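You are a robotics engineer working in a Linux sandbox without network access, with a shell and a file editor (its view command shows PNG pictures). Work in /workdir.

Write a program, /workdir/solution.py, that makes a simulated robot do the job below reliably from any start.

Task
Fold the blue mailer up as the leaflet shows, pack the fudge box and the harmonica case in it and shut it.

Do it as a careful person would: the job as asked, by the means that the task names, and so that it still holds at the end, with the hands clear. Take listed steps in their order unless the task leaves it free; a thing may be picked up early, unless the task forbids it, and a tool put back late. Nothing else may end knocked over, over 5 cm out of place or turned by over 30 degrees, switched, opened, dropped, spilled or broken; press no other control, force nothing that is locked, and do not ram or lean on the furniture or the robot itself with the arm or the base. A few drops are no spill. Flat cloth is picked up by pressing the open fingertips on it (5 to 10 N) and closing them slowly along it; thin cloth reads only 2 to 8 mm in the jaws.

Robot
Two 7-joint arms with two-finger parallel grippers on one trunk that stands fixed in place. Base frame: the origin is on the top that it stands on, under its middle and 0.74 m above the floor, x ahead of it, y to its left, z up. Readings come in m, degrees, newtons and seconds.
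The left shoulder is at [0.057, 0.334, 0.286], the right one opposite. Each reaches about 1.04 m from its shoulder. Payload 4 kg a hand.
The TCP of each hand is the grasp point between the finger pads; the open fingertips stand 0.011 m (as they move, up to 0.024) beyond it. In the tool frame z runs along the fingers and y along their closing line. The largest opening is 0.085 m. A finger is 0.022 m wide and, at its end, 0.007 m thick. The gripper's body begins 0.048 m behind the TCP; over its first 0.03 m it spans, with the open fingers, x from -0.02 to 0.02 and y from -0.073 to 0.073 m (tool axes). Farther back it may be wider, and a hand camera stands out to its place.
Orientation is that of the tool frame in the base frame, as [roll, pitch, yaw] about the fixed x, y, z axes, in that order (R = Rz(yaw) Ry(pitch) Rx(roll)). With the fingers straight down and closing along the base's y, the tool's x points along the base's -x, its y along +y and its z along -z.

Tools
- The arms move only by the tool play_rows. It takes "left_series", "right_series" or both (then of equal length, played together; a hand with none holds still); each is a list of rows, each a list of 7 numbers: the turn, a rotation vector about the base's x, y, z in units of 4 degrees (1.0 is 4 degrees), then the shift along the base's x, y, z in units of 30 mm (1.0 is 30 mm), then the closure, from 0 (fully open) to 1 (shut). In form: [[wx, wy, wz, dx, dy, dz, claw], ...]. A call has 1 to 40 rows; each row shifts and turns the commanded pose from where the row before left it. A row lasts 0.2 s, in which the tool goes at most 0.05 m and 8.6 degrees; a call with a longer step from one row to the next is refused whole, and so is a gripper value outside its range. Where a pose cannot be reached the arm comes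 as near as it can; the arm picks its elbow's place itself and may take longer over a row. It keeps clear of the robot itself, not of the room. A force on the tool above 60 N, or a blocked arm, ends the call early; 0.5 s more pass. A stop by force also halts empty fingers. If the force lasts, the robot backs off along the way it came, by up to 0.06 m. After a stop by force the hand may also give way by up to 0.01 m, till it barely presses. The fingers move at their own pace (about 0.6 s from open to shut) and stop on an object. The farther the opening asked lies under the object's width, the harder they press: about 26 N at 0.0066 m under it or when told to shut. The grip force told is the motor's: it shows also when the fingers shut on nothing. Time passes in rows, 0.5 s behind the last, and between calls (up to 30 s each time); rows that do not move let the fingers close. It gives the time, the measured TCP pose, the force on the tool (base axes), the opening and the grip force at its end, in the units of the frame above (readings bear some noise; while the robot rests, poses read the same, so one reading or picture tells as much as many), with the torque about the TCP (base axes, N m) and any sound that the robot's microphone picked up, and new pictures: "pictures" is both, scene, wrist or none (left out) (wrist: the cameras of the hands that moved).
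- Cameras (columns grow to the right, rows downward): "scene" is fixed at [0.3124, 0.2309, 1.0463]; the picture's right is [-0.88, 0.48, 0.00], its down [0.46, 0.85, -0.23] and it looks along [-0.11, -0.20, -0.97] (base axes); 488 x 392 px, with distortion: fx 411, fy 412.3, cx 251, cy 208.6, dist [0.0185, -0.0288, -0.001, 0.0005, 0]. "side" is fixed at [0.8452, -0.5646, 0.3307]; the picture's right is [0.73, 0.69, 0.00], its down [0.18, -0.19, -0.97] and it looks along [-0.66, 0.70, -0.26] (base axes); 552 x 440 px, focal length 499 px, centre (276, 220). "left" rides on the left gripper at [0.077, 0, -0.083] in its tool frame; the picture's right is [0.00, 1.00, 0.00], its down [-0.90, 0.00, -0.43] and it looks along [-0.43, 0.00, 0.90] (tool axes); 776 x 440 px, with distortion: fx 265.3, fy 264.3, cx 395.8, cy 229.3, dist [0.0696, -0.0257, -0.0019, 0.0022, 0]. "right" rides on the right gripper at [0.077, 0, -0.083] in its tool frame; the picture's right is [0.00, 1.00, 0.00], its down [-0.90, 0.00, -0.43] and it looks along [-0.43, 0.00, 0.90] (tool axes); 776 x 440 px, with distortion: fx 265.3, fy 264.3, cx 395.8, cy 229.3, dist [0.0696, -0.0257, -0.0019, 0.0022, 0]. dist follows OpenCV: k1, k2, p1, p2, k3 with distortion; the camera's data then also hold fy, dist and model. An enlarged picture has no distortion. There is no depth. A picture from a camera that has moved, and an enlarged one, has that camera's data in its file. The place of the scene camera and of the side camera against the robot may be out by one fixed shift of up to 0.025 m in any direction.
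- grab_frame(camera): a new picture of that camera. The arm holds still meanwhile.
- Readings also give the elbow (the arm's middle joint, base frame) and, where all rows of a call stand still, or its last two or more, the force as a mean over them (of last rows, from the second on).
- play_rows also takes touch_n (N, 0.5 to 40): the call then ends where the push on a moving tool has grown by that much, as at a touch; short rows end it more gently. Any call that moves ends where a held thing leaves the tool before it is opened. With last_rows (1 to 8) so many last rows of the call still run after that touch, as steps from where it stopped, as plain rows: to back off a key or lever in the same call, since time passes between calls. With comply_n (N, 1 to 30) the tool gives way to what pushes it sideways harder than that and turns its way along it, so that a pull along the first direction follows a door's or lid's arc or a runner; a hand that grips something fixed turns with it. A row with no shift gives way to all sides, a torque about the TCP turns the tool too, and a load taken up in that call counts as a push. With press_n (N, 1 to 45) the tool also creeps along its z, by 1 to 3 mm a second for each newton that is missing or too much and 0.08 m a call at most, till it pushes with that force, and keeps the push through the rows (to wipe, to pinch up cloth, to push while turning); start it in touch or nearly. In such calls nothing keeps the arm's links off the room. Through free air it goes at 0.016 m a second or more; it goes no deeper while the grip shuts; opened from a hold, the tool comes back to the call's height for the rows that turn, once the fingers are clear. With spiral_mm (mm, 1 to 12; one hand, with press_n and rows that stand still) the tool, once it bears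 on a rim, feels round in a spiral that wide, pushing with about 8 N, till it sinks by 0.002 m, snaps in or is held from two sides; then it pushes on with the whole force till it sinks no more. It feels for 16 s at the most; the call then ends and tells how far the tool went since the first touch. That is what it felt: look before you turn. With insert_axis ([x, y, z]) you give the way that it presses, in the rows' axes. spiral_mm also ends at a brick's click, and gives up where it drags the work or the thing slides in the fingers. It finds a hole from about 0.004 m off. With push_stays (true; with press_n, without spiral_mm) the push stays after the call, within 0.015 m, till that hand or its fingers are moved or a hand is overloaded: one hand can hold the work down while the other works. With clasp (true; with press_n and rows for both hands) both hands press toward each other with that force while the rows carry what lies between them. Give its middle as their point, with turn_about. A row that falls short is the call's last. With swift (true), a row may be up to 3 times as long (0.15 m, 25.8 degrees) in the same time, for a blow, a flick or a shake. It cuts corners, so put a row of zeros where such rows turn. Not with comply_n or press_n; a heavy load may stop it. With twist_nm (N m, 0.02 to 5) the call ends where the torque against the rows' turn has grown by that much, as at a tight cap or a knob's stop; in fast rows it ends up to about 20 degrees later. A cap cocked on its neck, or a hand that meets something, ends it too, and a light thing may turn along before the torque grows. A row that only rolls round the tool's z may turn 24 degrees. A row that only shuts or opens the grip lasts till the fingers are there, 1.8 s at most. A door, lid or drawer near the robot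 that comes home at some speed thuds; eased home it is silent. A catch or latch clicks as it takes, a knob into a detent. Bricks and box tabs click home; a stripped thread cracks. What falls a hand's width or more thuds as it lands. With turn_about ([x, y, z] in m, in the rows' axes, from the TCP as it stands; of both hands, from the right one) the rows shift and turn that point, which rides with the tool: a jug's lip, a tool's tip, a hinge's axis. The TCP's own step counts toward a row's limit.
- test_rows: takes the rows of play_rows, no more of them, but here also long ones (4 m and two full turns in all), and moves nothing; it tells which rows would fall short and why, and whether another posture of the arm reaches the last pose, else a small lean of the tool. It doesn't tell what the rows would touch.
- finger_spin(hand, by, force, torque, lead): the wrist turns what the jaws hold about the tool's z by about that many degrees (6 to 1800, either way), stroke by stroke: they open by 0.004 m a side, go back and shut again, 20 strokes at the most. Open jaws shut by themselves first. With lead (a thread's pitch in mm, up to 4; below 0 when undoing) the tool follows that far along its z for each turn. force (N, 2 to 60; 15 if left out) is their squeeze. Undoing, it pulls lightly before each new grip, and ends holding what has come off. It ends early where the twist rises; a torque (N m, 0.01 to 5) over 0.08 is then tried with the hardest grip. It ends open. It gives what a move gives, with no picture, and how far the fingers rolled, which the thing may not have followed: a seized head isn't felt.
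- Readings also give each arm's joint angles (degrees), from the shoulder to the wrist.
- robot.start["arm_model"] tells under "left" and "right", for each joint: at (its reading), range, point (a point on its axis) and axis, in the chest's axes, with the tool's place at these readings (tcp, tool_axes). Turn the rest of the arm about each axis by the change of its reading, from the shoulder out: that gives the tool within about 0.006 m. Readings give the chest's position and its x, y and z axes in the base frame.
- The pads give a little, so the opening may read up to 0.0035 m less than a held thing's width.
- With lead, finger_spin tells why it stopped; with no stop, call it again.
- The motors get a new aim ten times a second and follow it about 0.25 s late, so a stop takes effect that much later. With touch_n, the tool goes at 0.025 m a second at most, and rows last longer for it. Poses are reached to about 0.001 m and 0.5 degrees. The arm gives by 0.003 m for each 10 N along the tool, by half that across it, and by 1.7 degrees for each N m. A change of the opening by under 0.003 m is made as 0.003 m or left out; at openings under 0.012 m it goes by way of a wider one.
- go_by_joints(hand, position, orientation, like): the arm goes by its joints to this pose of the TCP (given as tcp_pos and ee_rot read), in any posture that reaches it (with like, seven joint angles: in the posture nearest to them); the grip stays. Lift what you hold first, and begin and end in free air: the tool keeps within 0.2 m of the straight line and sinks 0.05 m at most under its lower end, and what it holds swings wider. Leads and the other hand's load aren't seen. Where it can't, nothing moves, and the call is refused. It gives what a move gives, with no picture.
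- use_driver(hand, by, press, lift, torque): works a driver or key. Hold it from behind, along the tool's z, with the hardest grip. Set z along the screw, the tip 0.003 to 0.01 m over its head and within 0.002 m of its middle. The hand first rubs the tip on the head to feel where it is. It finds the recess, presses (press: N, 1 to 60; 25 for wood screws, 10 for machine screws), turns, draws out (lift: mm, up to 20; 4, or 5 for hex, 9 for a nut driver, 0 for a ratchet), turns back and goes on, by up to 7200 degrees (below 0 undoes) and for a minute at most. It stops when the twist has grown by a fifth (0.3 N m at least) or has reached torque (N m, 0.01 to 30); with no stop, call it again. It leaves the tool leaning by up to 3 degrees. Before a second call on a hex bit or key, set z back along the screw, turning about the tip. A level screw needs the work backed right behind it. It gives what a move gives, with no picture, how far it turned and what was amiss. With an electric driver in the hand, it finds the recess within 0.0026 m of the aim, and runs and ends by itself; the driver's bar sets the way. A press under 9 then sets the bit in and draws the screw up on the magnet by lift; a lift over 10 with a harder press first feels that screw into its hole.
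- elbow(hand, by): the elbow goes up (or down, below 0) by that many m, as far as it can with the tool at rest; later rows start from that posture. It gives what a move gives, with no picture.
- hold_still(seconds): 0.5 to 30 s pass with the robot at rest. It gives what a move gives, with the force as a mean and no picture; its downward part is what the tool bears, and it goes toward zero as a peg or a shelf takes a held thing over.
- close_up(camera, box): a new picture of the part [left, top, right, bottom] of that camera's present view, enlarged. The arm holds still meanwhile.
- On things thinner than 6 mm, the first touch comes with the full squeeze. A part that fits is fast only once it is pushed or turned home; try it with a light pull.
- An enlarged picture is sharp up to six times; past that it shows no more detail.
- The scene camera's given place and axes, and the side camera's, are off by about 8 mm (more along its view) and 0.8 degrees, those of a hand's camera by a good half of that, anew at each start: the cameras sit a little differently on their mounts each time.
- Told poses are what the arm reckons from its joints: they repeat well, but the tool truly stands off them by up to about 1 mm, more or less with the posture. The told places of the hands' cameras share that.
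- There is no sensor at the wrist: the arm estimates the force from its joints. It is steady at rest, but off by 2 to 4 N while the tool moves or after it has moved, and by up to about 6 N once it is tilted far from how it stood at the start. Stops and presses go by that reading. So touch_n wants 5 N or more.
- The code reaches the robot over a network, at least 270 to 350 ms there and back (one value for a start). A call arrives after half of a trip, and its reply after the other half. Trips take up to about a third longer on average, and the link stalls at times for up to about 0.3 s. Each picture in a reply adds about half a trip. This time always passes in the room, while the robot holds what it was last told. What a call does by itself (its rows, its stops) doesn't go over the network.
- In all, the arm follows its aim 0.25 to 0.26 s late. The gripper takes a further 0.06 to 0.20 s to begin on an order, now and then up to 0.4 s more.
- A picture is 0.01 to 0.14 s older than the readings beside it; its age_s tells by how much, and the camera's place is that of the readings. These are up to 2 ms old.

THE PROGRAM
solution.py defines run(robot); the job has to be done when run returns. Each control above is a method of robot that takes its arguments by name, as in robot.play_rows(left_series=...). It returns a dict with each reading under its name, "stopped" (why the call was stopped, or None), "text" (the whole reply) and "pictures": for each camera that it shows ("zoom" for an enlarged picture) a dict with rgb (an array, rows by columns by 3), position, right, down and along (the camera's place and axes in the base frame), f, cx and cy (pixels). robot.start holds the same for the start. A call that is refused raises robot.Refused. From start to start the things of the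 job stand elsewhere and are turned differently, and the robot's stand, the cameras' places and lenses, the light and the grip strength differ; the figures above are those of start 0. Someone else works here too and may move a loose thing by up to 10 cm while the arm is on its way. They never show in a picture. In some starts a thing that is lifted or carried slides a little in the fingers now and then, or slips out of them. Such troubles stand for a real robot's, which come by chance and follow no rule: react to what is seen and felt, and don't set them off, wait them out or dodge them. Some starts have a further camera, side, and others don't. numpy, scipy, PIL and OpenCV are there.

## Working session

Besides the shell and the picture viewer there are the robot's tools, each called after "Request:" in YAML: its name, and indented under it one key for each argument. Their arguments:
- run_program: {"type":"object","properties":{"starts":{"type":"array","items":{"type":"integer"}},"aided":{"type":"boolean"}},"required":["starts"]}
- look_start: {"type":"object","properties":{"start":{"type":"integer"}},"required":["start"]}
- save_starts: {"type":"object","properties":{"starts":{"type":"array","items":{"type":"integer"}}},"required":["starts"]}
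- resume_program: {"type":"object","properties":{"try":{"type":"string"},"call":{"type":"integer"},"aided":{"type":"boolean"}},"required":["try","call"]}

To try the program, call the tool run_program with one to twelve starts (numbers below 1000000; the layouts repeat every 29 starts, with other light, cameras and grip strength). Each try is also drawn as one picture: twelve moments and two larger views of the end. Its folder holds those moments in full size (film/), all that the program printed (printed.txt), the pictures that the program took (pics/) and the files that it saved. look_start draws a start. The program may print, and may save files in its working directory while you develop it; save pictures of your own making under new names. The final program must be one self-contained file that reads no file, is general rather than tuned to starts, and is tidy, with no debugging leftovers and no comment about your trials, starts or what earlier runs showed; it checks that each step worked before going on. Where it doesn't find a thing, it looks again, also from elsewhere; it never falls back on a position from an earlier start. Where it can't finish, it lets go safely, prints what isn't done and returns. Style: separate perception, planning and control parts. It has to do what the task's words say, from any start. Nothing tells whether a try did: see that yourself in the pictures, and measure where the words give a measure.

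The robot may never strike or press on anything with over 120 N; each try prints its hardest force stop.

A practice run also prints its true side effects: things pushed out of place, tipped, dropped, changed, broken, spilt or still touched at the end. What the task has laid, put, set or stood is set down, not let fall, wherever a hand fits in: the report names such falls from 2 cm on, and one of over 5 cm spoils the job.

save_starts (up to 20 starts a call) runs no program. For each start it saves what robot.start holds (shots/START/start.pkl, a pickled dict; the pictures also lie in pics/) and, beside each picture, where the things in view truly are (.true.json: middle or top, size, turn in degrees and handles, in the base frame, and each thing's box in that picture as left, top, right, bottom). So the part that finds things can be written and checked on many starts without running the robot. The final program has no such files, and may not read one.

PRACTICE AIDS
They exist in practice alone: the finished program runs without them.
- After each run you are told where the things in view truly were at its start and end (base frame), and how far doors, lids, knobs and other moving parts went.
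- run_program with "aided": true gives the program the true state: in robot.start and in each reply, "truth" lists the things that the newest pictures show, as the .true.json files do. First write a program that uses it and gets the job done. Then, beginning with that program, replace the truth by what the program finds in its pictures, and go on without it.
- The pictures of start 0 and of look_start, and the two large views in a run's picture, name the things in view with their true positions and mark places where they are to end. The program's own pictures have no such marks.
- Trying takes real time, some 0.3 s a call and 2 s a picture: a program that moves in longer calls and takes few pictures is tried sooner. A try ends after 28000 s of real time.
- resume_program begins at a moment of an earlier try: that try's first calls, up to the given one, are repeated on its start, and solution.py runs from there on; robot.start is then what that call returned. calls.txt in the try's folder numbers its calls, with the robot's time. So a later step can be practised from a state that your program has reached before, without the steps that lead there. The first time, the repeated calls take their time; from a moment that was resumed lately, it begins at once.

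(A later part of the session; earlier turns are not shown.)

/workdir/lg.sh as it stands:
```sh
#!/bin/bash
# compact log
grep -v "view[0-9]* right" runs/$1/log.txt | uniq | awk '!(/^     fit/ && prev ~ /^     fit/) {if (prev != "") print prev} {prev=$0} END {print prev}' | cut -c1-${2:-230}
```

Request:
run_program:
  starts: [21,50,2,3,8,16,18,13,6,19]
  aided: true

```text
start 21: the program ran to its end; ended at 784 s after 238 calls; force stops 0; side effects: none; picture: runs/069_start21/film.png
truly, at the start (base frame, m): blue mailer middle [0.109, 0.151, 0.002], turned 88.0 degrees; fudge box middle [0.102, -0.195, 0.011], turned 158.0 degrees; blue mailer inside top [0.105, 0.151, 0.003], turned 88.0 degrees; harmonica case middle [0.004, 0.445, 0.011], turned -157.0 degrees; blue mailer left front ear middle [0.191, 0.039, 0.002], turned to -0.0 degrees (shut 90.0, open 0.0); blue mailer front wall middle [0.195, 0.148, 0.002], turned to 0.0 degrees (shut 90.0, open 0.0); blue mailer left outer wall middle [0.105, 0.03, 0.002], turned to -0.0 degrees (shut 90.0, open 0.0); blue mailer right front ear middle [0.197, 0.257, 0.002], turned to -0.0 degrees (shut 90.0, open 0.0); blue mailer left wall top middle [0.104, -0.006, 0.002], turned to 0.0 degrees (shut 90.0, open 0.0); blue mailer left inner wall middle [0.103, -0.041, 0.002], turned to 0.0 degrees (shut 90.0, open 0.0); blue mailer right inner wall middle [0.114, 0.343, 0.002], turned to 0.0 degrees (shut 90.0, open 0.0); blue mailer right wall top middle [0.113, 0.307, 0.002], turned to 0.0 degrees (shut 90.0, open 0.0); blue mailer right outer wall middle [0.112, 0.272, 0.002], turned to -0.0 degrees (shut 90.0, open 0.0)
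truly, at the end (base frame, m): blue mailer middle [0.159, -0.006, 0.002], turned 96.0 degrees; fudge box middle [0.162, -0.003, 0.014], turned -85.0 degrees; blue mailer inside top [0.155, -0.007, 0.003], turned 96.0 degrees; harmonica case middle [0.159, -0.003, 0.035], turned 96.0 degrees; blue mailer left wall top middle [0.168, -0.091, 0.067], turned to 86.5 degrees (shut 90.0, open 0.0); blue mailer right wall top middle [0.15, 0.079, 0.066], turned to 91.4 degrees (shut 90.0, open 0.0); blue mailer left front ear middle [0.199, -0.088, 0.033], turned to 89.5 degrees (shut 90.0, open 0.0); blue mailer left outer wall middle [0.169, -0.094, 0.034], turned to 89.6 degrees (shut 90.0, open 0.0); blue mailer right front ear middle [0.181, 0.082, 0.033], turned to 89.5 degrees (shut 90.0, open 0.0); blue mailer left lid wing middle [0.166, -0.079, 0.041], turned to 99.8 degrees (shut 90.0, open 0.0); blue mailer left inner wall middle [0.168, -0.087, 0.035], turned to 92.9 degrees (shut 90.0, open 0.0); blue mailer right outer wall middle [0.15, 0.082, 0.034], turned to 89.6 degrees (shut 90.0, open 0.0); blue mailer right lid wing middle [0.15, 0.066, 0.041], turned to 99.7 degrees (shut 90.0, open 0.0); blue mailer right inner wall middle [0.151, 0.075, 0.034], turned to 88.0 degrees (shut 90.0, open 0.0); blue mailer left back ear middle [0.139, -0.094, 0.032], turned to 89.5 degrees (shut 90.0, open 0.0); blue mailer lid middle [0.159, -0.006, 0.064], turned to 91.4 degrees (shut 90.0, open 0.0)
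truly, parts that move: blue mailer left front ear turns from 90 (shut) to 0 (open) degrees: -0 at the start, -18.8 to 119.7 on the way, 89.5 at the end; blue mailer front wall turns from 90 (shut) to 0 (open) degrees: 0 at the start, -7 to 143.9 on the way, 89.3 at the end; blue mailer left outer wall turns from 90 (shut) to 0 (open) degrees: -0 at the start, -0.1 to 90.5 on the way, 89.6 at the end; blue mailer right front ear turns from 90 (shut) to 0 (open) degrees: -0 at the start, -18.8 to 133.8 on the way, 89.5 at the end; blue mailer left wall top turns from 90 (shut) to 0 (open) degrees: 0 at the start, -0.5 to 90.2 on the way, 86.5 at the end; blue mailer left inner wall turns from 90 (shut) to 0 (open) degrees: 0 at the start, 0 to 139 on the way, 92.9 at the end; blue mailer right inner wall turns from 90 (shut) to 0 (open) degrees: 0 at the start, 0 to 138.9 on the way, 88 at the end; blue mailer right wall top turns from 90 (shut) to 0 (open) degrees: 0 at the start, 0 to 94.3 on the way, 91.4 at the end

start 50: the program ran to its end; ended at 807 s after 234 calls; force stops 0; side effects: none; picture: runs/069_start50/film.png
truly, at the start (base frame, m): blue mailer middle [0.109, 0.151, 0.002], turned 88.0 degrees; fudge box middle [0.102, -0.195, 0.011], turned 158.0 degrees; blue mailer inside top [0.105, 0.151, 0.003], turned 88.0 degrees; harmonica case middle [0.004, 0.445, 0.011], turned -157.0 degrees; blue mailer left front ear middle [0.191, 0.039, 0.002], turned to -0.0 degrees (shut 90.0, open 0.0); blue mailer front wall middle [0.195, 0.148, 0.002], turned to 0.0 degrees (shut 90.0, open 0.0); blue mailer right front ear middle [0.197, 0.257, 0.002], turned to -0.0 degrees (shut 90.0, open 0.0); blue mailer right inner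 wall middle [0.114, 0.343, 0.002], turned to 0.0 degrees (shut 90.0, open 0.0); blue mailer left outer wall middle [0.105, 0.03, 0.002], turned to -0.0 degrees (shut 90.0, open 0.0); blue mailer left wall top middle [0.104, -0.006, 0.002], turned to 0.0 degrees (shut 90.0, open 0.0); blue mailer right wall top middle [0.113, 0.307, 0.002], turned to 0.0 degrees (shut 90.0, open 0.0); blue mailer left inner wall middle [0.103, -0.041, 0.002], turned to 0.0 degrees (shut 90.0, open 0.0); blue mailer right outer wall middle [0.112, 0.272, 0.002], turned to -0.0 degrees (shut 90.0, open 0.0)
truly, at the end (base frame, m): blue mailer middle [0.162, 0.007, 0.002], turned 91.0 degrees; fudge box middle [0.165, 0.013, 0.014], turned -90.0 degrees; blue mailer inside top [0.158, 0.007, 0.003], turned 91.0 degrees; harmonica case middle [0.161, 0.008, 0.035], turned 91.0 degrees; blue mailer left wall top middle [0.164, -0.078, 0.067], turned to 89.0 degrees (shut 90.0, open 0.0); blue mailer right wall top middle [0.161, 0.092, 0.067], turned to 90.0 degrees (shut 90.0, open 0.0); blue mailer left front ear middle [0.194, -0.078, 0.033], turned to 89.5 degrees (shut 90.0, open 0.0); blue mailer right front ear middle [0.191, 0.093, 0.033], turned to 89.5 degrees (shut 90.0, open 0.0); blue mailer left outer wall middle [0.164, -0.082, 0.034], turned to 89.6 degrees (shut 90.0, open 0.0); blue mailer right outer wall middle [0.161, 0.095, 0.034], turned to 89.6 degrees (shut 90.0, open 0.0); blue mailer left lid wing middle [0.162, -0.066, 0.041], turned to 99.8 degrees (shut 90.0, open 0.0); blue mailer left inner wall middle [0.164, -0.074, 0.035], turned to 90.3 degrees (shut 90.0, open 0.0); blue mailer right lid wing middle [0.159, 0.08, 0.041], turned to 99.8 degrees (shut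 90.0, open 0.0); blue mailer right inner wall middle [0.161, 0.088, 0.035], turned to 89.3 degrees (shut 90.0, open 0.0); blue mailer left back ear middle [0.134, -0.079, 0.032], turned to 89.5 degrees (shut 90.0, open 0.0); blue mailer lid middle [0.162, 0.007, 0.064], turned to 91.5 degrees (shut 90.0, open 0.0)
truly, parts that move: blue mailer left front ear turns from 90 (shut) to 0 (open) degrees: -0 at the start, -20.5 to 119.2 on the way, 89.5 at the end; blue mailer front wall turns from 90 (shut) to 0 (open) degrees: 0 at the start, -6.6 to 144.5 on the way, 89.4 at the end; blue mailer right front ear turns from 90 (shut) to 0 (open) degrees: -0 at the start, -20.5 to 123.9 on the way, 89.5 at the end; blue mailer right inner wall turns from 90 (shut) to 0 (open) degrees: 0 at the start, 0 to 138.6 on the way, 89.3 at the end; blue mailer left outer wall turns from 90 (shut) to 0 (open) degrees: -0 at the start, -0.5 to 90.4 on the way, 89.6 at the end; blue mailer left wall top turns from 90 (shut) to 0 (open) degrees: 0 at the start, -0.6 to 92.3 on the way, 89 at the end; blue mailer right wall top turns from 90 (shut) to 0 (open) degrees: 0 at the start, 0 to 92.9 on the way, 90 at the end; blue mailer left inner wall turns from 90 (shut) to 0 (open) degrees: 0 at the start, 0 to 138.3 on the way, 90.3 at the end

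start 2: the program ran to its end; ended at 716 s after 205 calls; force stops 0; side effects: none; picture: runs/069_start2/film.png
truly, at the start (base frame, m): blue mailer middle [0.226, 0.034, 0.002], turned 107.0 degrees; fudge box middle [0.174, -0.298, 0.011], turned -90.0 degrees; blue mailer inside top [0.222, 0.033, 0.003], turned 107.0 degrees; harmonica case middle [0.246, 0.406, 0.011], turned -93.0 degrees; blue mailer left front ear middle [0.339, -0.045, 0.002], turned to -0.0 degrees (shut 90.0, open 0.0); blue mailer left wall top middle [0.272, -0.116, 0.002], turned to 0.0 degrees (shut 90.0, open 0.0); blue mailer left outer wall middle [0.261, -0.082, 0.002], turned to -0.0 degrees (shut 90.0, open 0.0); blue mailer left inner wall middle [0.282, -0.15, 0.002], turned to 0.0 degrees (shut 90.0, open 0.0); blue mailer front wall middle [0.309, 0.059, 0.002], turned to 0.0 degrees (shut 90.0, open 0.0); blue mailer right front ear middle [0.276, 0.163, 0.002], turned to -0.0 degrees (shut 90.0, open 0.0); blue mailer left back ear middle [0.176, -0.095, 0.002], turned to 0.0 degrees (shut 90.0, open 0.0); blue mailer right inner wall middle [0.171, 0.218, 0.002], turned to 0.0 degrees (shut 90.0, open 0.0); blue mailer back wall middle [0.143, 0.009, 0.002], turned to -0.0 degrees (shut 90.0, open 0.0); blue mailer right wall top middle [0.181, 0.184, 0.002], turned to 0.0 degrees (shut 90.0, open 0.0); blue mailer right outer wall middle [0.191, 0.15, 0.002], turned to -0.0 degrees (shut 90.0, open 0.0); blue mailer left lid wing middle [0.091, -0.112, 0.002], turned to 0.0 degrees (shut 90.0, open 0.0)
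truly, at the end (base frame, m): blue mailer middle [0.263, 0.007, 0.002], turned 87.0 degrees; fudge box middle [0.266, 0.011, 0.014], turned -93.0 degrees; blue mailer inside top [0.259, 0.007, 0.003], turned 87.0 degrees; harmonica case middle [0.263, 0.009, 0.035], turned 86.0 degrees; blue mailer left wall top middle [0.258, -0.078, 0.067], turned to 84.7 degrees (shut 90.0, open 0.0); blue mailer right wall top middle [0.268, 0.092, 0.067], turned to 90.9 degrees (shut 90.0, open 0.0); blue mailer left front ear middle [0.289, -0.08, 0.033], turned to 89.5 degrees (shut 90.0, open 0.0); blue mailer right front ear middle [0.298, 0.09, 0.033], turned to 89.5 degrees (shut 90.0, open 0.0); blue mailer left outer wall middle [0.258, -0.082, 0.034], turned to 89.6 degrees (shut 90.0, open 0.0); blue mailer right outer wall middle [0.268, 0.095, 0.034], turned to 89.6 degrees (shut 90.0, open 0.0); blue mailer left inner wall middle [0.258, -0.074, 0.035], turned to 94.6 degrees (shut 90.0, open 0.0); blue mailer left lid wing middle [0.257, -0.066, 0.041], turned to 99.9 degrees (shut 90.0, open 0.0); blue mailer right lid wing middle [0.266, 0.08, 0.041], turned to 99.9 degrees (shut 90.0, open 0.0); blue mailer right inner wall middle [0.268, 0.088, 0.034], turned to 88.5 degrees (shut 90.0, open 0.0); blue mailer left back ear middle [0.229, -0.076, 0.032], turned to 89.5 degrees (shut 90.0, open 0.0); blue mailer right back ear middle [0.238, 0.094, 0.032], turned to 89.5 degrees (shut 90.0, open 0.0)
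truly, parts that move: blue mailer left front ear turns from 90 (shut) to 0 (open) degrees: -0 at the start, -16.9 to 114.2 on the way, 89.5 at the end; blue mailer left wall top turns from 90 (shut) to 0 (open) degrees: 0 at the start, -0.5 to 88.3 on the way, 84.7 at the end; blue mailer left outer wall turns from 90 (shut) to 0 (open) degrees: -0 at the start, -0.4 to 90.4 on the way, 89.6 at the end; blue mailer left inner wall turns from 90 (shut) to 0 (open) degrees: 0 at the start, 0 to 125.1 on the way, 94.6 at the end; blue mailer front wall turns from 90 (shut) to 0 (open) degrees: 0 at the start, -7.1 to 143.2 on the way, 89.3 at the end; blue mailer right front ear turns from 90 (shut) to 0 (open) degrees: -0 at the start, -16.9 to 120.2 on the way, 89.5 at the end; blue mailer left back ear turns from 90 (shut) to 0 (open) degrees: 0 at the start, -17.3 to 133 on the way, 89.5 at the end; blue mailer right inner wall turns from 90 (shut) to 0 (open) degrees: 0 at the start, 0 to 138.6 on the way, 88.5 at the end

start 3: the program ran to its end; ended at 773 s after 222 calls; force stops 0; side effects: none; picture: runs/069_start3/film.png
truly, at the start (base frame, m): blue mailer middle [0.205, -0.025, 0.002], turned 116.0 degrees; fudge box middle [0.17, -0.403, 0.011], turned -115.0 degrees; blue mailer inside top [0.202, -0.027, 0.003], turned 116.0 degrees; harmonica case middle [0.196, 0.25, 0.011], turned -13.0 degrees; blue mailer front wall middle [0.283, 0.013, 0.002], turned to 0.0 degrees (shut 90.0, open 0.0); blue mailer right front ear middle [0.234, 0.11, 0.002], turned to -0.0 degrees (shut 90.0, open 0.0); blue mailer left front ear middle [0.329, -0.086, 0.002], turned to -0.0 degrees (shut 90.0, open 0.0); blue mailer right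 outer wall middle [0.152, 0.084, 0.002], turned to -0.0 degrees (shut 90.0, open 0.0); blue mailer left inner wall middle [0.289, -0.198, 0.002], turned to 0.0 degrees (shut 90.0, open 0.0); blue mailer left outer wall middle [0.258, -0.134, 0.002], turned to -0.0 degrees (shut 90.0, open 0.0); blue mailer right wall top middle [0.137, 0.116, 0.002], turned to 0.0 degrees (shut 90.0, open 0.0); blue mailer left wall top middle [0.274, -0.166, 0.002], turned to 0.0 degrees (shut 90.0, open 0.0); blue mailer right inner wall middle [0.121, 0.148, 0.002], turned to 0.0 degrees (shut 90.0, open 0.0); blue mailer back wall middle [0.127, -0.063, 0.002], turned to -0.0 degrees (shut 90.0, open 0.0); blue mailer right back ear middle [0.081, 0.036, 0.002], turned to 0.0 degrees (shut 90.0, open 0.0); blue mailer left back ear middle [0.176, -0.16, 0.002], turned to 0.0 degrees (shut 90.0, open 0.0)
truly, at the end (base frame, m): blue mailer middle [0.265, 0.002, 0.002], turned 90.0 degrees; fudge box middle [0.268, 0.002, 0.014], turned 91.0 degrees; blue mailer inside top [0.261, 0.002, 0.003], turned 90.0 degrees; harmonica case middle [0.264, 0.002, 0.035], turned -90.0 degrees; blue mailer left wall top middle [0.266, -0.083, 0.067], turned to 88.7 degrees (shut 90.0, open 0.0); blue mailer right wall top middle [0.265, 0.088, 0.066], turned to 92.0 degrees (shut 90.0, open 0.0); blue mailer left front ear middle [0.296, -0.083, 0.033], turned to 89.5 degrees (shut 90.0, open 0.0); blue mailer right front ear middle [0.296, 0.088, 0.033], turned to 89.5 degrees (shut 90.0, open 0.0); blue mailer left outer wall middle [0.266, -0.086, 0.034], turned to 89.6 degrees (shut 90.0, open 0.0); blue mailer left lid wing middle [0.264, -0.07, 0.041], turned to 99.9 degrees (shut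 90.0, open 0.0); blue mailer left inner wall middle [0.266, -0.079, 0.035], turned to 90.6 degrees (shut 90.0, open 0.0); blue mailer right outer wall middle [0.265, 0.091, 0.034], turned to 89.6 degrees (shut 90.0, open 0.0); blue mailer right lid wing middle [0.264, 0.075, 0.041], turned to 99.9 degrees (shut 90.0, open 0.0); blue mailer right inner wall middle [0.265, 0.084, 0.034], turned to 87.4 degrees (shut 90.0, open 0.0); blue mailer left back ear middle [0.236, -0.083, 0.032], turned to 89.5 degrees (shut 90.0, open 0.0); blue mailer right back ear middle [0.236, 0.088, 0.032], turned to 89.5 degrees (shut 90.0, open 0.0)
truly, parts that move: blue mailer front wall turns from 90 (shut) to 0 (open) degrees: 0 at the start, -7.4 to 144.4 on the way, 89.2 at the end; blue mailer right front ear turns from 90 (shut) to 0 (open) degrees: -0 at the start, -20 to 115 on the way, 89.5 at the end; blue mailer left front ear turns from 90 (shut) to 0 (open) degrees: -0 at the start, -20 to 120.3 on the way, 89.5 at the end; blue mailer right outer wall turns from 90 (shut) to 0 (open) degrees: -0 at the start, -0.1 to 90.4 on the way, 89.6 at the end; blue mailer left inner wall turns from 90 (shut) to 0 (open) degrees: 0 at the start, 0 to 138.6 on the way, 90.6 at the end; blue mailer left outer wall turns from 90 (shut) to 0 (open) degrees: -0 at the start, -0.6 to 90.4 on the way, 89.6 at the end; blue mailer right wall top turns from 90 (shut) to 0 (open) degrees: 0 at the start, 0 to 94.8 on the way, 92 at the end; blue mailer left wall top turns from 90 (shut) to 0 (open) degrees: 0 at the start, -0.5 to 92 on the way, 88.7 at the end

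start 8: the program ran to its end; ended at 719 s after 206 calls; force stops 0; side effects: none; picture: runs/069_start8/film.png
truly, at the start (base frame, m): blue mailer middle [0.26, 0.055, 0.002], turned 119.0 degrees; fudge box middle [0.211, -0.35, 0.011], turned -89.0 degrees; blue mailer inside top [0.257, 0.053, 0.003], turned 119.0 degrees; harmonica case middle [0.283, 0.412, 0.011], turned 75.0 degrees; blue mailer right front ear middle [0.281, 0.192, 0.002], turned to -0.0 degrees (shut 90.0, open 0.0); blue mailer front wall middle [0.335, 0.097, 0.002], turned to 0.0 degrees (shut 90.0, open 0.0); blue mailer left inner wall middle [0.354, -0.112, 0.002], turned to 0.0 degrees (shut 90.0, open 0.0); blue mailer left wall top middle [0.337, -0.082, 0.002], turned to 0.0 degrees (shut 90.0, open 0.0); blue mailer left front ear middle [0.388, 0.002, 0.002], turned to -0.0 degrees (shut 90.0, open 0.0); blue mailer left outer wall middle [0.319, -0.05, 0.002], turned to -0.0 degrees (shut 90.0, open 0.0); blue mailer right outer wall middle [0.201, 0.161, 0.002], turned to -0.0 degrees (shut 90.0, open 0.0); blue mailer right wall top middle [0.183, 0.192, 0.002], turned to 0.0 degrees (shut 90.0, open 0.0); blue mailer right inner wall middle [0.166, 0.223, 0.002], turned to 0.0 degrees (shut 90.0, open 0.0); blue mailer left back ear middle [0.239, -0.081, 0.002], turned to 0.0 degrees (shut 90.0, open 0.0); blue mailer left lid wing middle [0.16, -0.117, 0.002], turned to 0.0 degrees (shut 90.0, open 0.0); blue mailer back wall middle [0.185, 0.013, 0.002], turned to -0.0 degrees (shut 90.0, open 0.0)
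truly, at the end (base frame, m): blue mailer middle [0.265, 0.005, 0.002], turned 91.0 degrees; fudge box middle [0.269, 0.003, 0.014], turned 91.0 degrees; blue mailer inside top [0.261, 0.005, 0.003], turned 91.0 degrees; harmonica case middle [0.266, 0.008, 0.035], turned -89.0 degrees; blue mailer left wall top middle [0.266, -0.08, 0.067], turned to 90.8 degrees (shut 90.0, open 0.0); blue mailer right wall top middle [0.264, 0.091, 0.066], turned to 91.2 degrees (shut 90.0, open 0.0); blue mailer left front ear middle [0.297, -0.079, 0.033], turned to 89.5 degrees (shut 90.0, open 0.0); blue mailer right front ear middle [0.295, 0.091, 0.033], turned to 89.5 degrees (shut 90.0, open 0.0); blue mailer left outer wall middle [0.267, -0.083, 0.034], turned to 89.6 degrees (shut 90.0, open 0.0); blue mailer left lid wing middle [0.265, -0.068, 0.041], turned to 99.8 degrees (shut 90.0, open 0.0); blue mailer left inner wall middle [0.266, -0.076, 0.034], turned to 88.6 degrees (shut 90.0, open 0.0); blue mailer right outer wall middle [0.264, 0.094, 0.034], turned to 89.6 degrees (shut 90.0, open 0.0); blue mailer right lid wing middle [0.263, 0.078, 0.041], turned to 99.9 degrees (shut 90.0, open 0.0); blue mailer right inner wall middle [0.265, 0.087, 0.034], turned to 88.2 degrees (shut 90.0, open 0.0); blue mailer left back ear middle [0.237, -0.08, 0.032], turned to 89.5 degrees (shut 90.0, open 0.0); blue mailer right back ear middle [0.235, 0.09, 0.032], turned to 89.5 degrees (shut 90.0, open 0.0)
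truly, parts that move: blue mailer right front ear turns from 90 (shut) to 0 (open) degrees: -0 at the start, -17.5 to 126.9 on the way, 89.5 at the end; blue mailer front wall turns from 90 (shut) to 0 (open) degrees: 0 at the start, -6.4 to 143.3 on the way, 89.2 at the end; blue mailer left inner wall turns from 90 (shut) to 0 (open) degrees: 0 at the start, 0 to 138.9 on the way, 88.6 at the end; blue mailer left wall top turns from 90 (shut) to 0 (open) degrees: 0 at the start, -0.5 to 94.2 on the way, 90.8 at the end; blue mailer left front ear turns from 90 (shut) to 0 (open) degrees: -0 at the start, -17.5 to 120.9 on the way, 89.5 at the end; blue mailer left outer wall turns from 90 (shut) to 0 (open) degrees: -0 at the start, -0 to 90.4 on the way, 89.6 at the end; blue mailer right outer wall turns from 90 (shut) to 0 (open) degrees: -0 at the start, -0.1 to 90.4 on the way, 89.6 at the end; blue mailer right wall top turns from 90 (shut) to 0 (open) degrees: 0 at the start, 0 to 94 on the way, 91.2 at the end

start 16: the program ran to its end; ended at 763 s after 221 calls; force stops 0; side effects: none; picture: runs/069_start16/film.png
truly, at the start (base frame, m): blue mailer middle [0.155, 0.077, 0.002], turned 102.0 degrees; fudge box middle [0.198, -0.301, 0.011], turned -93.0 degrees; blue mailer inside top [0.151, 0.077, 0.003], turned 102.0 degrees; harmonica case middle [0.219, 0.339, 0.011], turned -155.0 degrees; blue mailer left front ear middle [0.261, -0.011, 0.002], turned to -0.0 degrees (shut 90.0, open 0.0); blue mailer left inner wall middle [0.195, -0.11, 0.002], turned to 0.0 degrees (shut 90.0, open 0.0); blue mailer right front ear middle [0.216, 0.202, 0.002], turned to -0.0 degrees (shut 90.0, open 0.0); blue mailer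 left wall top middle [0.188, -0.076, 0.002], turned to 0.0 degrees (shut 90.0, open 0.0); blue mailer left outer wall middle [0.18, -0.041, 0.002], turned to -0.0 degrees (shut 90.0, open 0.0); blue mailer front wall middle [0.239, 0.095, 0.002], turned to 0.0 degrees (shut 90.0, open 0.0)
truly, at the end (base frame, m): blue mailer middle [0.262, 0.005, 0.002], turned 88.0 degrees; fudge box middle [0.266, 0.004, 0.014], turned 87.0 degrees; blue mailer inside top [0.258, 0.005, 0.003], turned 88.0 degrees; harmonica case middle [0.263, 0.004, 0.035], turned 88.0 degrees; blue mailer left wall top middle [0.259, -0.081, 0.067], turned to 90.8 degrees (shut 90.0, open 0.0); blue mailer right wall top middle [0.265, 0.09, 0.066], turned to 91.7 degrees (shut 90.0, open 0.0); blue mailer left front ear middle [0.289, -0.082, 0.033], turned to 89.5 degrees (shut 90.0, open 0.0); blue mailer right front ear middle [0.295, 0.089, 0.033], turned to 89.5 degrees (shut 90.0, open 0.0); blue mailer left outer wall middle [0.259, -0.084, 0.034], turned to 89.6 degrees (shut 90.0, open 0.0); blue mailer right outer wall middle [0.265, 0.093, 0.034], turned to 89.6 degrees (shut 90.0, open 0.0); blue mailer left lid wing middle [0.258, -0.068, 0.042], turned to 99.9 degrees (shut 90.0, open 0.0); blue mailer right lid wing middle [0.263, 0.077, 0.042], turned to 99.8 degrees (shut 90.0, open 0.0); blue mailer left inner wall middle [0.259, -0.077, 0.034], turned to 88.5 degrees (shut 90.0, open 0.0); blue mailer right inner wall middle [0.265, 0.086, 0.034], turned to 87.6 degrees (shut 90.0, open 0.0); blue mailer left back ear middle [0.229, -0.08, 0.032], turned to 89.5 degrees (shut 90.0, open 0.0); blue mailer right back ear middle [0.235, 0.091, 0.032], turned to 89.5 degrees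 (shut 90.0, open 0.0)
truly, parts that move: blue mailer left front ear turns from 90 (shut) to 0 (open) degrees: -0 at the start, -16.8 to 120.1 on the way, 89.5 at the end; blue mailer left inner wall turns from 90 (shut) to 0 (open) degrees: 0 at the start, 0 to 139 on the way, 88.5 at the end; blue mailer right front ear turns from 90 (shut) to 0 (open) degrees: -0 at the start, -16.8 to 121 on the way, 89.5 at the end; blue mailer left wall top turns from 90 (shut) to 0 (open) degrees: 0 at the start, -0.5 to 94.3 on the way, 90.8 at the end; blue mailer left outer wall turns from 90 (shut) to 0 (open) degrees: -0 at the start, -0 to 90.4 on the way, 89.6 at the end; blue mailer front wall turns from 90 (shut) to 0 (open) degrees: 0 at the start, -6.2 to 143 on the way, 89.3 at the end; blue mailer left back ear turns from 90 (shut) to 0 (open) degrees: 0 at the start, -16.7 to 131.3 on the way, 89.5 at the end; blue mailer left lid wing turns from 90 (shut) to 0 (open) degrees: 0 at the start, -0.3 to 172 on the way, 99.9 at the end

start 18: the program ran to its end; ended at 745 s after 212 calls; force stops 0; side effects: none; picture: runs/069_start18/film.png
truly, at the start (base frame, m): blue mailer middle [0.207, 0.123, 0.002], turned 93.0 degrees; fudge box middle [0.04, -0.151, 0.011], turned -2.0 degrees; blue mailer inside top [0.203, 0.123, 0.003], turned 93.0 degrees; harmonica case middle [0.22, 0.429, 0.011], turned 171.0 degrees; blue mailer left front ear middle [0.297, 0.018, 0.002], turned to -0.0 degrees (shut 90.0, open 0.0); blue mailer front wall middle [0.293, 0.127, 0.002], turned to 0.0 degrees (shut 90.0, open 0.0); blue mailer left outer wall middle [0.212, 0.002, 0.002], turned to -0.0 degrees (shut 90.0, open 0.0); blue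 mailer left wall top middle [0.214, -0.034, 0.002], turned to 0.0 degrees (shut 90.0, open 0.0); blue mailer left inner wall middle [0.215, -0.069, 0.002], turned to 0.0 degrees (shut 90.0, open 0.0); blue mailer right front ear middle [0.287, 0.235, 0.002], turned to -0.0 degrees (shut 90.0, open 0.0); blue mailer left back ear middle [0.127, 0.01, 0.002], turned to 0.0 degrees (shut 90.0, open 0.0); blue mailer back wall middle [0.12, 0.119, 0.002], turned to -0.0 degrees (shut 90.0, open 0.0); blue mailer right outer wall middle [0.202, 0.244, 0.002], turned to -0.0 degrees (shut 90.0, open 0.0); blue mailer right wall top middle [0.2, 0.28, 0.002], turned to 0.0 degrees (shut 90.0, open 0.0); blue mailer right back ear middle [0.117, 0.228, 0.002], turned to 0.0 degrees (shut 90.0, open 0.0); blue mailer right inner wall middle [0.199, 0.315, 0.002], turned to 0.0 degrees (shut 90.0, open 0.0)
truly, at the end (base frame, m): blue mailer middle [0.261, 0.008, 0.002], turned 92.0 degrees; fudge box middle [0.266, 0.012, 0.014], turned 93.0 degrees; blue mailer inside top [0.257, 0.008, 0.003], turned 92.0 degrees; harmonica case middle [0.261, 0.009, 0.035], turned 92.0 degrees; blue mailer left wall top middle [0.265, -0.077, 0.067], turned to 89.1 degrees (shut 90.0, open 0.0); blue mailer right wall top middle [0.258, 0.093, 0.066], turned to 91.8 degrees (shut 90.0, open 0.0); blue mailer left front ear middle [0.295, -0.076, 0.033], turned to 89.5 degrees (shut 90.0, open 0.0); blue mailer right front ear middle [0.289, 0.094, 0.033], turned to 89.5 degrees (shut 90.0, open 0.0); blue mailer left outer wall middle [0.265, -0.081, 0.034], turned to 89.6 degrees (shut 90.0, open 0.0); blue mailer left lid wing middle [0.263, -0.065, 0.041], turned to 99.9 degrees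 (shut 90.0, open 0.0); blue mailer right outer wall middle [0.258, 0.096, 0.034], turned to 89.6 degrees (shut 90.0, open 0.0); blue mailer left inner wall middle [0.265, -0.073, 0.035], turned to 90.3 degrees (shut 90.0, open 0.0); blue mailer right lid wing middle [0.257, 0.081, 0.041], turned to 99.9 degrees (shut 90.0, open 0.0); blue mailer right inner wall middle [0.258, 0.089, 0.034], turned to 87.5 degrees (shut 90.0, open 0.0); blue mailer left back ear middle [0.235, -0.078, 0.032], turned to 89.5 degrees (shut 90.0, open 0.0); blue mailer right back ear middle [0.229, 0.092, 0.032], turned to 89.5 degrees (shut 90.0, open 0.0)
truly, parts that move: blue mailer left front ear turns from 90 (shut) to 0 (open) degrees: -0 at the start, -17.1 to 121.1 on the way, 89.5 at the end; blue mailer front wall turns from 90 (shut) to 0 (open) degrees: 0 at the start, -6 to 143.1 on the way, 89.3 at the end; blue mailer left outer wall turns from 90 (shut) to 0 (open) degrees: -0 at the start, -0.1 to 90.4 on the way, 89.6 at the end; blue mailer left wall top turns from 90 (shut) to 0 (open) degrees: 0 at the start, -0.5 to 92.9 on the way, 89.1 at the end; blue mailer left inner wall turns from 90 (shut) to 0 (open) degrees: 0 at the start, 0 to 139.2 on the way, 90.3 at the end; blue mailer right front ear turns from 90 (shut) to 0 (open) degrees: -0 at the start, -17.1 to 117.7 on the way, 89.5 at the end; blue mailer left back ear turns from 90 (shut) to 0 (open) degrees: 0 at the start, -14.9 to 134 on the way, 89.5 at the end; blue mailer back wall turns from 90 (shut) to 0 (open) degrees: -0 at the start, -0.1 to 143.4 on the way, 91.1 at the end

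start 13: the program ran to its end; ended at 748 s after 213 calls; force stops 0; side effects: none; picture: runs/069_start13/film.png
truly, at the start (base frame, m): blue mailer middle [0.177, 0.138, 0.002], turned 81.0 degrees; fudge box middle [0.066, -0.151, 0.011], turned -65.0 degrees; blue mailer inside top [0.173, 0.138, 0.003], turned 81.0 degrees; harmonica case middle [0.21, 0.475, 0.011], turned 119.0 degrees; blue mailer left front ear middle [0.244, 0.017, 0.002], turned to -0.0 degrees (shut 90.0, open 0.0); blue mailer front wall middle [0.262, 0.124, 0.002], turned to 0.0 degrees (shut 90.0, open 0.0); blue mailer right front ear middle [0.278, 0.232, 0.002], turned to -0.0 degrees (shut 90.0, open 0.0); blue mailer left outer wall middle [0.158, 0.018, 0.002], turned to -0.0 degrees (shut 90.0, open 0.0); blue mailer left wall top middle [0.153, -0.017, 0.002], turned to 0.0 degrees (shut 90.0, open 0.0); blue mailer left inner wall middle [0.147, -0.052, 0.002], turned to 0.0 degrees (shut 90.0, open 0.0); blue mailer right outer wall middle [0.196, 0.257, 0.002], turned to -0.0 degrees (shut 90.0, open 0.0)
truly, at the end (base frame, m): blue mailer middle [0.268, 0.007, 0.002], turned 89.0 degrees; fudge box middle [0.27, 0.009, 0.014], turned 89.0 degrees; blue mailer inside top [0.264, 0.007, 0.003], turned 89.0 degrees; harmonica case middle [0.268, 0.006, 0.035], turned -90.0 degrees; blue mailer left wall top middle [0.266, -0.079, 0.067], turned to 90.0 degrees (shut 90.0, open 0.0); blue mailer right wall top middle [0.269, 0.092, 0.067], turned to 90.5 degrees (shut 90.0, open 0.0); blue mailer right front ear middle [0.3, 0.091, 0.033], turned to 89.5 degrees (shut 90.0, open 0.0); blue mailer left front ear middle [0.297, -0.079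, 0.033], turned to 89.5 degrees (shut 90.0, open 0.0); blue mailer left outer wall middle [0.266, -0.082, 0.034], turned to 89.6 degrees (shut 90.0, open 0.0); blue mailer right outer wall middle [0.269, 0.095, 0.034], turned to 89.6 degrees (shut 90.0, open 0.0); blue mailer left lid wing middle [0.265, -0.066, 0.041], turned to 100.0 degrees (shut 90.0, open 0.0); blue mailer right lid wing middle [0.268, 0.08, 0.041], turned to 99.9 degrees (shut 90.0, open 0.0); blue mailer left inner wall middle [0.266, -0.075, 0.035], turned to 89.4 degrees (shut 90.0, open 0.0); blue mailer right inner wall middle [0.269, 0.088, 0.035], turned to 88.9 degrees (shut 90.0, open 0.0); blue mailer left back ear middle [0.237, -0.078, 0.032], turned to 89.5 degrees (shut 90.0, open 0.0); blue mailer right back ear middle [0.24, 0.092, 0.032], turned to 89.5 degrees (shut 90.0, open 0.0)
truly, parts that move: blue mailer left front ear turns from 90 (shut) to 0 (open) degrees: -0 at the start, -15.9 to 120.8 on the way, 89.5 at the end; blue mailer front wall turns from 90 (shut) to 0 (open) degrees: 0 at the start, -6.9 to 142.9 on the way, 89.3 at the end; blue mailer right front ear turns from 90 (shut) to 0 (open) degrees: -0 at the start, -15.9 to 116.7 on the way, 89.5 at the end; blue mailer left outer wall turns from 90 (shut) to 0 (open) degrees: -0 at the start, -0.4 to 90.5 on the way, 89.6 at the end; blue mailer left wall top turns from 90 (shut) to 0 (open) degrees: 0 at the start, -0.5 to 93.3 on the way, 90 at the end; blue mailer left inner wall turns from 90 (shut) to 0 (open) degrees: 0 at the start, 0 to 138.7 on the way, 89.4 at the end; blue mailer right outer wall turns from 90 (shut) to 0 (open) degrees: -0 at the start, -0.1 to 90.4 on the way, 89.6 at the end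; blue mailer left back ear turns from 90 (shut) to 0 (open) degrees: 0 at the start, -15.9 to 132.8 on the way, 89.5 at the end

start 6: the program ran to its end; ended at 751 s after 212 calls; force stops 0; side effects: none; picture: runs/069_start6/film.png
truly, at the start (base frame, m): blue mailer middle [0.166, 0.154, 0.002], turned 88.0 degrees; fudge box middle [0.069, -0.172, 0.011], turned -34.0 degrees; blue mailer inside top [0.162, 0.154, 0.003], turned 88.0 degrees; harmonica case middle [0.257, 0.479, 0.011], turned 123.0 degrees; blue mailer left front ear middle [0.247, 0.042, 0.002], turned to -0.0 degrees (shut 90.0, open 0.0); blue mailer front wall middle [0.252, 0.151, 0.002], turned to 0.0 degrees (shut 90.0, open 0.0); blue mailer left outer wall middle [0.162, 0.033, 0.002], turned to -0.0 degrees (shut 90.0, open 0.0); blue mailer left wall top middle [0.161, -0.003, 0.002], turned to 0.0 degrees (shut 90.0, open 0.0); blue mailer right front ear middle [0.255, 0.26, 0.002], turned to -0.0 degrees (shut 90.0, open 0.0); blue mailer left inner wall middle [0.16, -0.038, 0.002], turned to 0.0 degrees (shut 90.0, open 0.0); blue mailer right outer wall middle [0.17, 0.275, 0.002], turned to -0.0 degrees (shut 90.0, open 0.0); blue mailer left back ear middle [0.077, 0.048, 0.002], turned to 0.0 degrees (shut 90.0, open 0.0); blue mailer back wall middle [0.079, 0.157, 0.002], turned to -0.0 degrees (shut 90.0, open 0.0); blue mailer right wall top middle [0.171, 0.311, 0.002], turned to 0.0 degrees (shut 90.0, open 0.0); blue mailer right inner wall middle [0.173, 0.346, 0.002], turned to 0.0 degrees (shut 90.0, open 0.0); blue mailer right back ear middle [0.085, 0.266, 0.002], turned to 0.0 degrees (shut 90.0, open 0.0)
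truly, at the end (base frame, m): blue mailer middle [0.266, 0.005, 0.002], turned 91.0 degrees; fudge box middle [0.27, 0.004, 0.014], turned 91.0 degrees; blue mailer inside top [0.262, 0.005, 0.003], turned 91.0 degrees; harmonica case middle [0.267, 0.007, 0.035], turned -89.0 degrees; blue mailer left wall top middle [0.267, -0.08, 0.067], turned to 89.5 degrees (shut 90.0, open 0.0); blue mailer right wall top middle [0.264, 0.091, 0.066], turned to 91.7 degrees (shut 90.0, open 0.0); blue mailer left front ear middle [0.297, -0.079, 0.033], turned to 89.5 degrees (shut 90.0, open 0.0); blue mailer right front ear middle [0.295, 0.091, 0.033], turned to 89.5 degrees (shut 90.0, open 0.0); blue mailer left outer wall middle [0.267, -0.083, 0.034], turned to 89.6 degrees (shut 90.0, open 0.0); blue mailer left lid wing middle [0.265, -0.067, 0.041], turned to 99.9 degrees (shut 90.0, open 0.0); blue mailer left inner wall middle [0.267, -0.076, 0.035], turned to 89.9 degrees (shut 90.0, open 0.0); blue mailer right outer wall middle [0.264, 0.094, 0.034], turned to 89.6 degrees (shut 90.0, open 0.0); blue mailer right lid wing middle [0.263, 0.078, 0.041], turned to 99.8 degrees (shut 90.0, open 0.0); blue mailer right inner wall middle [0.265, 0.087, 0.034], turned to 87.6 degrees (shut 90.0, open 0.0); blue mailer left back ear middle [0.237, -0.08, 0.032], turned to 89.5 degrees (shut 90.0, open 0.0); blue mailer right back ear middle [0.235, 0.09, 0.032], turned to 89.5 degrees (shut 90.0, open 0.0)
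truly, parts that move: blue mailer left front ear turns from 90 (shut) to 0 (open) degrees: -0 at the start, -16.7 to 120.3 on the way, 89.5 at the end; blue mailer front wall turns from 90 (shut) to 0 (open) degrees: 0 at the start, -6.4 to 143.2 on the way, 89.2 at the end; blue mailer left outer wall turns from 90 (shut) to 0 (open) degrees: -0 at the start, -0 to 90.4 on the way, 89.6 at the end; blue mailer left wall top turns from 90 (shut) to 0 (open) degrees: 0 at the start, -0.4 to 93 on the way, 89.5 at the end; blue mailer right front ear turns from 90 (shut) to 0 (open) degrees: -0 at the start, -16.7 to 117.3 on the way, 89.5 at the end; blue mailer left inner wall turns from 90 (shut) to 0 (open) degrees: 0 at the start, 0 to 138.6 on the way, 89.9 at the end; blue mailer right outer wall turns from 90 (shut) to 0 (open) degrees: -0 at the start, -0.1 to 90.4 on the way, 89.6 at the end; blue mailer left back ear turns from 90 (shut) to 0 (open) degrees: 0 at the start, -15.6 to 133.9 on the way, 89.5 at the end

start 19: the program ran to its end; ended at 721 s after 209 calls; force stops 0; side effects: fudge box was let fall 3 cm into its place; picture: runs/069_start19/film.png
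truly, at the start (base frame, m): blue mailer middle [0.242, 0.064, 0.002], turned 95.0 degrees; fudge box middle [0.004, -0.212, 0.011], turned 74.0 degrees; blue mailer inside top [0.238, 0.063, 0.003], turned 95.0 degrees; harmonica case middle [0.236, 0.364, 0.011], turned 4.0 degrees; blue mailer left front ear middle [0.335, -0.038, 0.002], turned to -0.0 degrees (shut 90.0, open 0.0); blue mailer front wall middle [0.328, 0.071, 0.002], turned to 0.0 degrees (shut 90.0, open 0.0); blue mailer left outer wall middle [0.252, -0.057, 0.002], turned to -0.0 degrees (shut 90.0, open 0.0); blue mailer left wall top middle [0.255, -0.093, 0.002], turned to 0.0 degrees (shut 90.0, open 0.0); blue mailer left inner wall middle [0.257, -0.128, 0.002], turned to 0.0 degrees (shut 90.0, open 0.0); blue mailer right front ear middle [0.318, 0.179, 0.002], turned to -0.0 degrees (shut 90.0, open 0.0); blue mailer left back ear middle [0.166, -0.052, 0.002], turned to 0.0 degrees (shut 90.0, open 0.0); blue mailer back wall middle [0.155, 0.057, 0.002], turned to -0.0 degrees (shut 90.0, open 0.0); blue mailer right outer wall middle [0.232, 0.184, 0.002], turned to -0.0 degrees (shut 90.0, open 0.0); blue mailer right wall top middle [0.229, 0.22, 0.002], turned to 0.0 degrees (shut 90.0, open 0.0); blue mailer right inner wall middle [0.226, 0.255, 0.002], turned to 0.0 degrees (shut 90.0, open 0.0); blue mailer right back ear middle [0.148, 0.165, 0.002], turned to 0.0 degrees (shut 90.0, open 0.0)
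truly, at the end (base frame, m): blue mailer middle [0.276, 0.002, 0.002], turned 91.0 degrees; fudge box middle [0.278, 0.004, 0.014], turned 91.0 degrees; blue mailer inside top [0.272, 0.002, 0.003], turned 91.0 degrees; harmonica case middle [0.277, 0.003, 0.035], turned -89.0 degrees; blue mailer left wall top middle [0.278, -0.083, 0.067], turned to 87.1 degrees (shut 90.0, open 0.0); blue mailer right wall top middle [0.274, 0.088, 0.066], turned to 92.2 degrees (shut 90.0, open 0.0); blue mailer left front ear middle [0.309, -0.082, 0.033], turned to 89.5 degrees (shut 90.0, open 0.0); blue mailer right front ear middle [0.305, 0.088, 0.033], turned to 89.5 degrees (shut 90.0, open 0.0); blue mailer left outer wall middle [0.279, -0.086, 0.034], turned to 89.6 degrees (shut 90.0, open 0.0); blue mailer left lid wing middle [0.277, -0.07, 0.042], turned to 99.9 degrees (shut 90.0, open 0.0); blue mailer left inner wall middle [0.278, -0.079, 0.035], turned to 92.3 degrees (shut 90.0, open 0.0); blue mailer right outer wall middle [0.274, 0.091, 0.034], turned to 89.6 degrees (shut 90.0, open 0.0); blue mailer right lid wing middle [0.274, 0.075, 0.042], turned to 99.8 degrees (shut 90.0, open 0.0); blue mailer right inner wall middle [0.274, 0.084, 0.034], turned to 87.2 degrees (shut 90.0, open 0.0); blue mailer left back ear middle [0.249, -0.083, 0.032], turned to 89.5 degrees (shut 90.0, open 0.0); blue mailer right back ear middle [0.245, 0.087, 0.032], turned to 89.5 degrees (shut 90.0, open 0.0)
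truly, parts that move: blue mailer left front ear turns from 90 (shut) to 0 (open) degrees: -0 at the start, -15.9 to 120.9 on the way, 89.5 at the end; blue mailer front wall turns from 90 (shut) to 0 (open) degrees: 0 at the start, -6.8 to 142.9 on the way, 89.2 at the end; blue mailer left outer wall turns from 90 (shut) to 0 (open) degrees: -0 at the start, -0.2 to 90.5 on the way, 89.6 at the end; blue mailer left wall top turns from 90 (shut) to 0 (open) degrees: 0 at the start, -0.4 to 90.6 on the way, 87.1 at the end; blue mailer left inner wall turns from 90 (shut) to 0 (open) degrees: 0 at the start, 0 to 139 on the way, 92.3 at the end; blue mailer right front ear turns from 90 (shut) to 0 (open) degrees: -0 at the start, -15.9 to 121 on the way, 89.5 at the end; blue mailer left back ear turns from 90 (shut) to 0 (open) degrees: 0 at the start, -16 to 131.8 on the way, 89.5 at the end; blue mailer back wall turns from 90 (shut) to 0 (open) degrees: -0 at the start, -0.1 to 143.6 on the way, 91.1 at the end
```

```bash
cd /workdir && cp -r src old/src_069 && grep "PRINT\|Traceback\|MOVED [fh]\|stray\|short by\|out of reach" runs/069_*/log.txt | cut -c1-220; echo; ./lg.sh 069_start19 170 | sed -n '/== 12/,/== 14/p'
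```

```text
runs/069_start13/log.txt:     stray 0.000
runs/069_start13/log.txt:     stray 0.000
runs/069_start16/log.txt:     stray 0.000
runs/069_start16/log.txt:     stray 0.000
runs/069_start18/log.txt:     stray 0.000
runs/069_start18/log.txt:     stray 0.000
runs/069_start19/log.txt:PRINT Trouble in packing the fudge box: stopped in row 27 (right hand): the held thing left the tool
runs/069_start19/log.txt:     stray 0.000
runs/069_start19/log.txt:     stray 0.000
runs/069_start2/log.txt:     stray 0.000
runs/069_start2/log.txt:     stray 0.000
runs/069_start21/log.txt:     stray 0.000
runs/069_start21/log.txt:     stray 0.000
runs/069_start21/log.txt:   #235 MOVED fudge box [0.208, 0.003, 0.014]/-85 -> [0.162, -0.003, 0.014]/-85/0
runs/069_start21/log.txt:   #235 MOVED harmonica case [0.204, 0.002, 0.035]/96 -> [0.159, -0.003, 0.035]/96/0
runs/069_start3/log.txt:     stray 0.000
runs/069_start3/log.txt:     stray 0.000
runs/069_start50/log.txt:     stray 0.000
runs/069_start50/log.txt:     stray 0.000
runs/069_start50/log.txt:   #231 MOVED fudge box [0.201, 0.013, 0.014]/-90 -> [0.165, 0.013, 0.014]/-90/0
runs/069_start50/log.txt:   #231 MOVED harmonica case [0.197, 0.008, 0.035]/91 -> [0.161, 0.008, 0.035]/91/0
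runs/069_start6/log.txt:     stray 0.000
runs/069_start6/log.txt:     stray 0.000
runs/069_start8/log.txt:     stray 0.000
runs/069_start8/log.txt:     stray 0.000

== 12 packing the fudge box #139 t=555
  #140 t=559 L l[0,1,-2]w85.1 r[0,2,0]w40.0 M=273,5,2/89/0 TF=59
  #142 view33 left M=273,5,2/89/0 
     fit (273.3,4.9,88.9) share 0.95 err(0.3,-0.1,-0.1)
   #145 test_rows: every row is in reach
  #146 t=568 R l[1,0,-2]w85.1 r[0,1,1]w72.5 M=273,5,2/89/0 lid=-17
     fudge v35:0.52 (269.2,-321.5,4.0) err(-0.8,-0.5,0.0)
  #148 t=570 R l[1,0,-2]w85.1 r[-1,0,2]w72.5 M=273,5,2/89/0 
  #149 t=572 R l[1,0,-2]w85.1 r[1,1,2]w72.5 M=273,5,2/89/0 
  #150 t=574 R l[1,0,-2]w85.1 r[0,0,0]w50.1 M=273,5,2/89/0 
  #151 t=578 R l[1,0,-2]w85.1 r[-1,0,-1]w50.1 M=273,5,2/89/0 
  #152 t=580 R l[1,0,-2]w85.1 r[0,0,2]w50.1 M=273,5,2/89/0 
  #153 t=583 R l[1,0,-2]w85.1 r[0,0,-1]w72.5 M=273,5,2/89/0 
  #155 t=586 R l[1,0,-2]w85.1 r[1,0,1]w72.0 M=273,5,2/89/0 
     fudge v36:0.56 (269.0,-167.0,0.0) err(0.0,-1.0,1.0)
  #157 t=588 R l[1,0,-2]w85.1 r[-1,-1,2]w72.0 M=273,5,2/89/0 
  #158 t=590 R l[1,0,-2]w85.1 r[-1,-2,1]w72.0 M=273,5,2/89/0 
  #159 t=592 R l[1,0,-2]w85.1 r[0,-1,-1]w50.1 M=273,5,2/89/0 
   #160 play_rows: stopped in row 27 (right hand): the held thing left the tool; the commanded pose is now the measured one
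  #160 t=598 R l[1,0,-2]w85.1 r[-1,0,1]w43.7 M=273,5,2/89/0 
PRINT Trouble in packing the fudge box: stopped in row 27 (right hand): the held thing left the tool
  #161 t=602 R l[1,0,-2]w85.1 r[0,0,0]w58.5 M=272,5,2/89/0 TF=46
  #166 view37 left M=272,5,2/89/0 
     fit (272.9,5.4,88.8) share 0.51 err(0.9,0.4,-0.2)
  #169 view39 left M=272,5,2/89/0 
     fit (271.3,4.6,88.7) share 0.94 err(-0.7,-0.4,-0.3)
     inside fudge 1.09
== 13 packing the harmonica case #173 t=626
  #175 view42 left M=272,5,2/89/0 
     fit (271.3,4.8,88.7) share 0.95 err(-0.7,-0.2,-0.3)
   #178 test_rows: every row is in reach
  #179 t=635 L l[0,0,-2]w58.5 r[-1,-1,1]w85.1 M=272,5,2/89/0 
  #180 view44 left M=272,5,2/89/0 
     harmo v44:0.43 (236.4,365.0,4.0) err(0.4,1.0,0.0)
  #181 t=637 L l[1,0,-1]w58.5 r[-1,-1,1]w85.1 M=272,5,2/89/0 
  #182 t=639 L l[0,0,-2]w58.5 r[-1,-1,1]w85.1 M=272,5,2/89/0 
  #183 t=642 L l[0,0,-1]w36.1 r[-1,-1,1]w85.1 M=272,5,2/89/0 
  #184 t=646 L l[0,0,-3]w36.1 r[-1,-1,1]w85.1 M=272,5,2/89/0 
  #185 t=647 L l[1,-1,-2]w36.1 r[-1,-1,1]w85.1 M=272,5,2/89/0 
  #186 t=651 L l[0,1,-2]w58.5 r[-1,-1,1]w85.1 M=272,5,2/89/0 
  #188 t=654 L l[0,0,-1]w58.5 r[-1,-1,1]w85.1 M=272,5,2/89/0 
  #189 view45 left M=272,5,2/89/0 
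     harmo v45:0.45 (274.1,175.8,-1.0) err(0.1,1.8,0.0)
  #190 t=656 L l[0,1,-1]w58.5 r[-1,-1,1]w85.1 M=272,5,2/89/0 
  #191 t=658 L l[0,0,-2]w58.5 r[-1,-1,1]w85.1 M=272,5,2/89/0 
  #192 t=660 L l[0,1,-2]w36.1 r[-1,-1,1]w85.1 M=272,5,2/89/0 
  #193 t=666 L l[0,1,-1]w36.1 r[-1,-1,1]w85.1 M=272,5,2/89/0 
  #194 t=672 L l[1,0,-2]w85.1 r[-1,-1,1]w85.1 M=272,5,2/89/0 
  #196 view46 left M=272,5,2/89/0 
     inside harmo 0.46
== 14 shutting the lid #197 t=677
```

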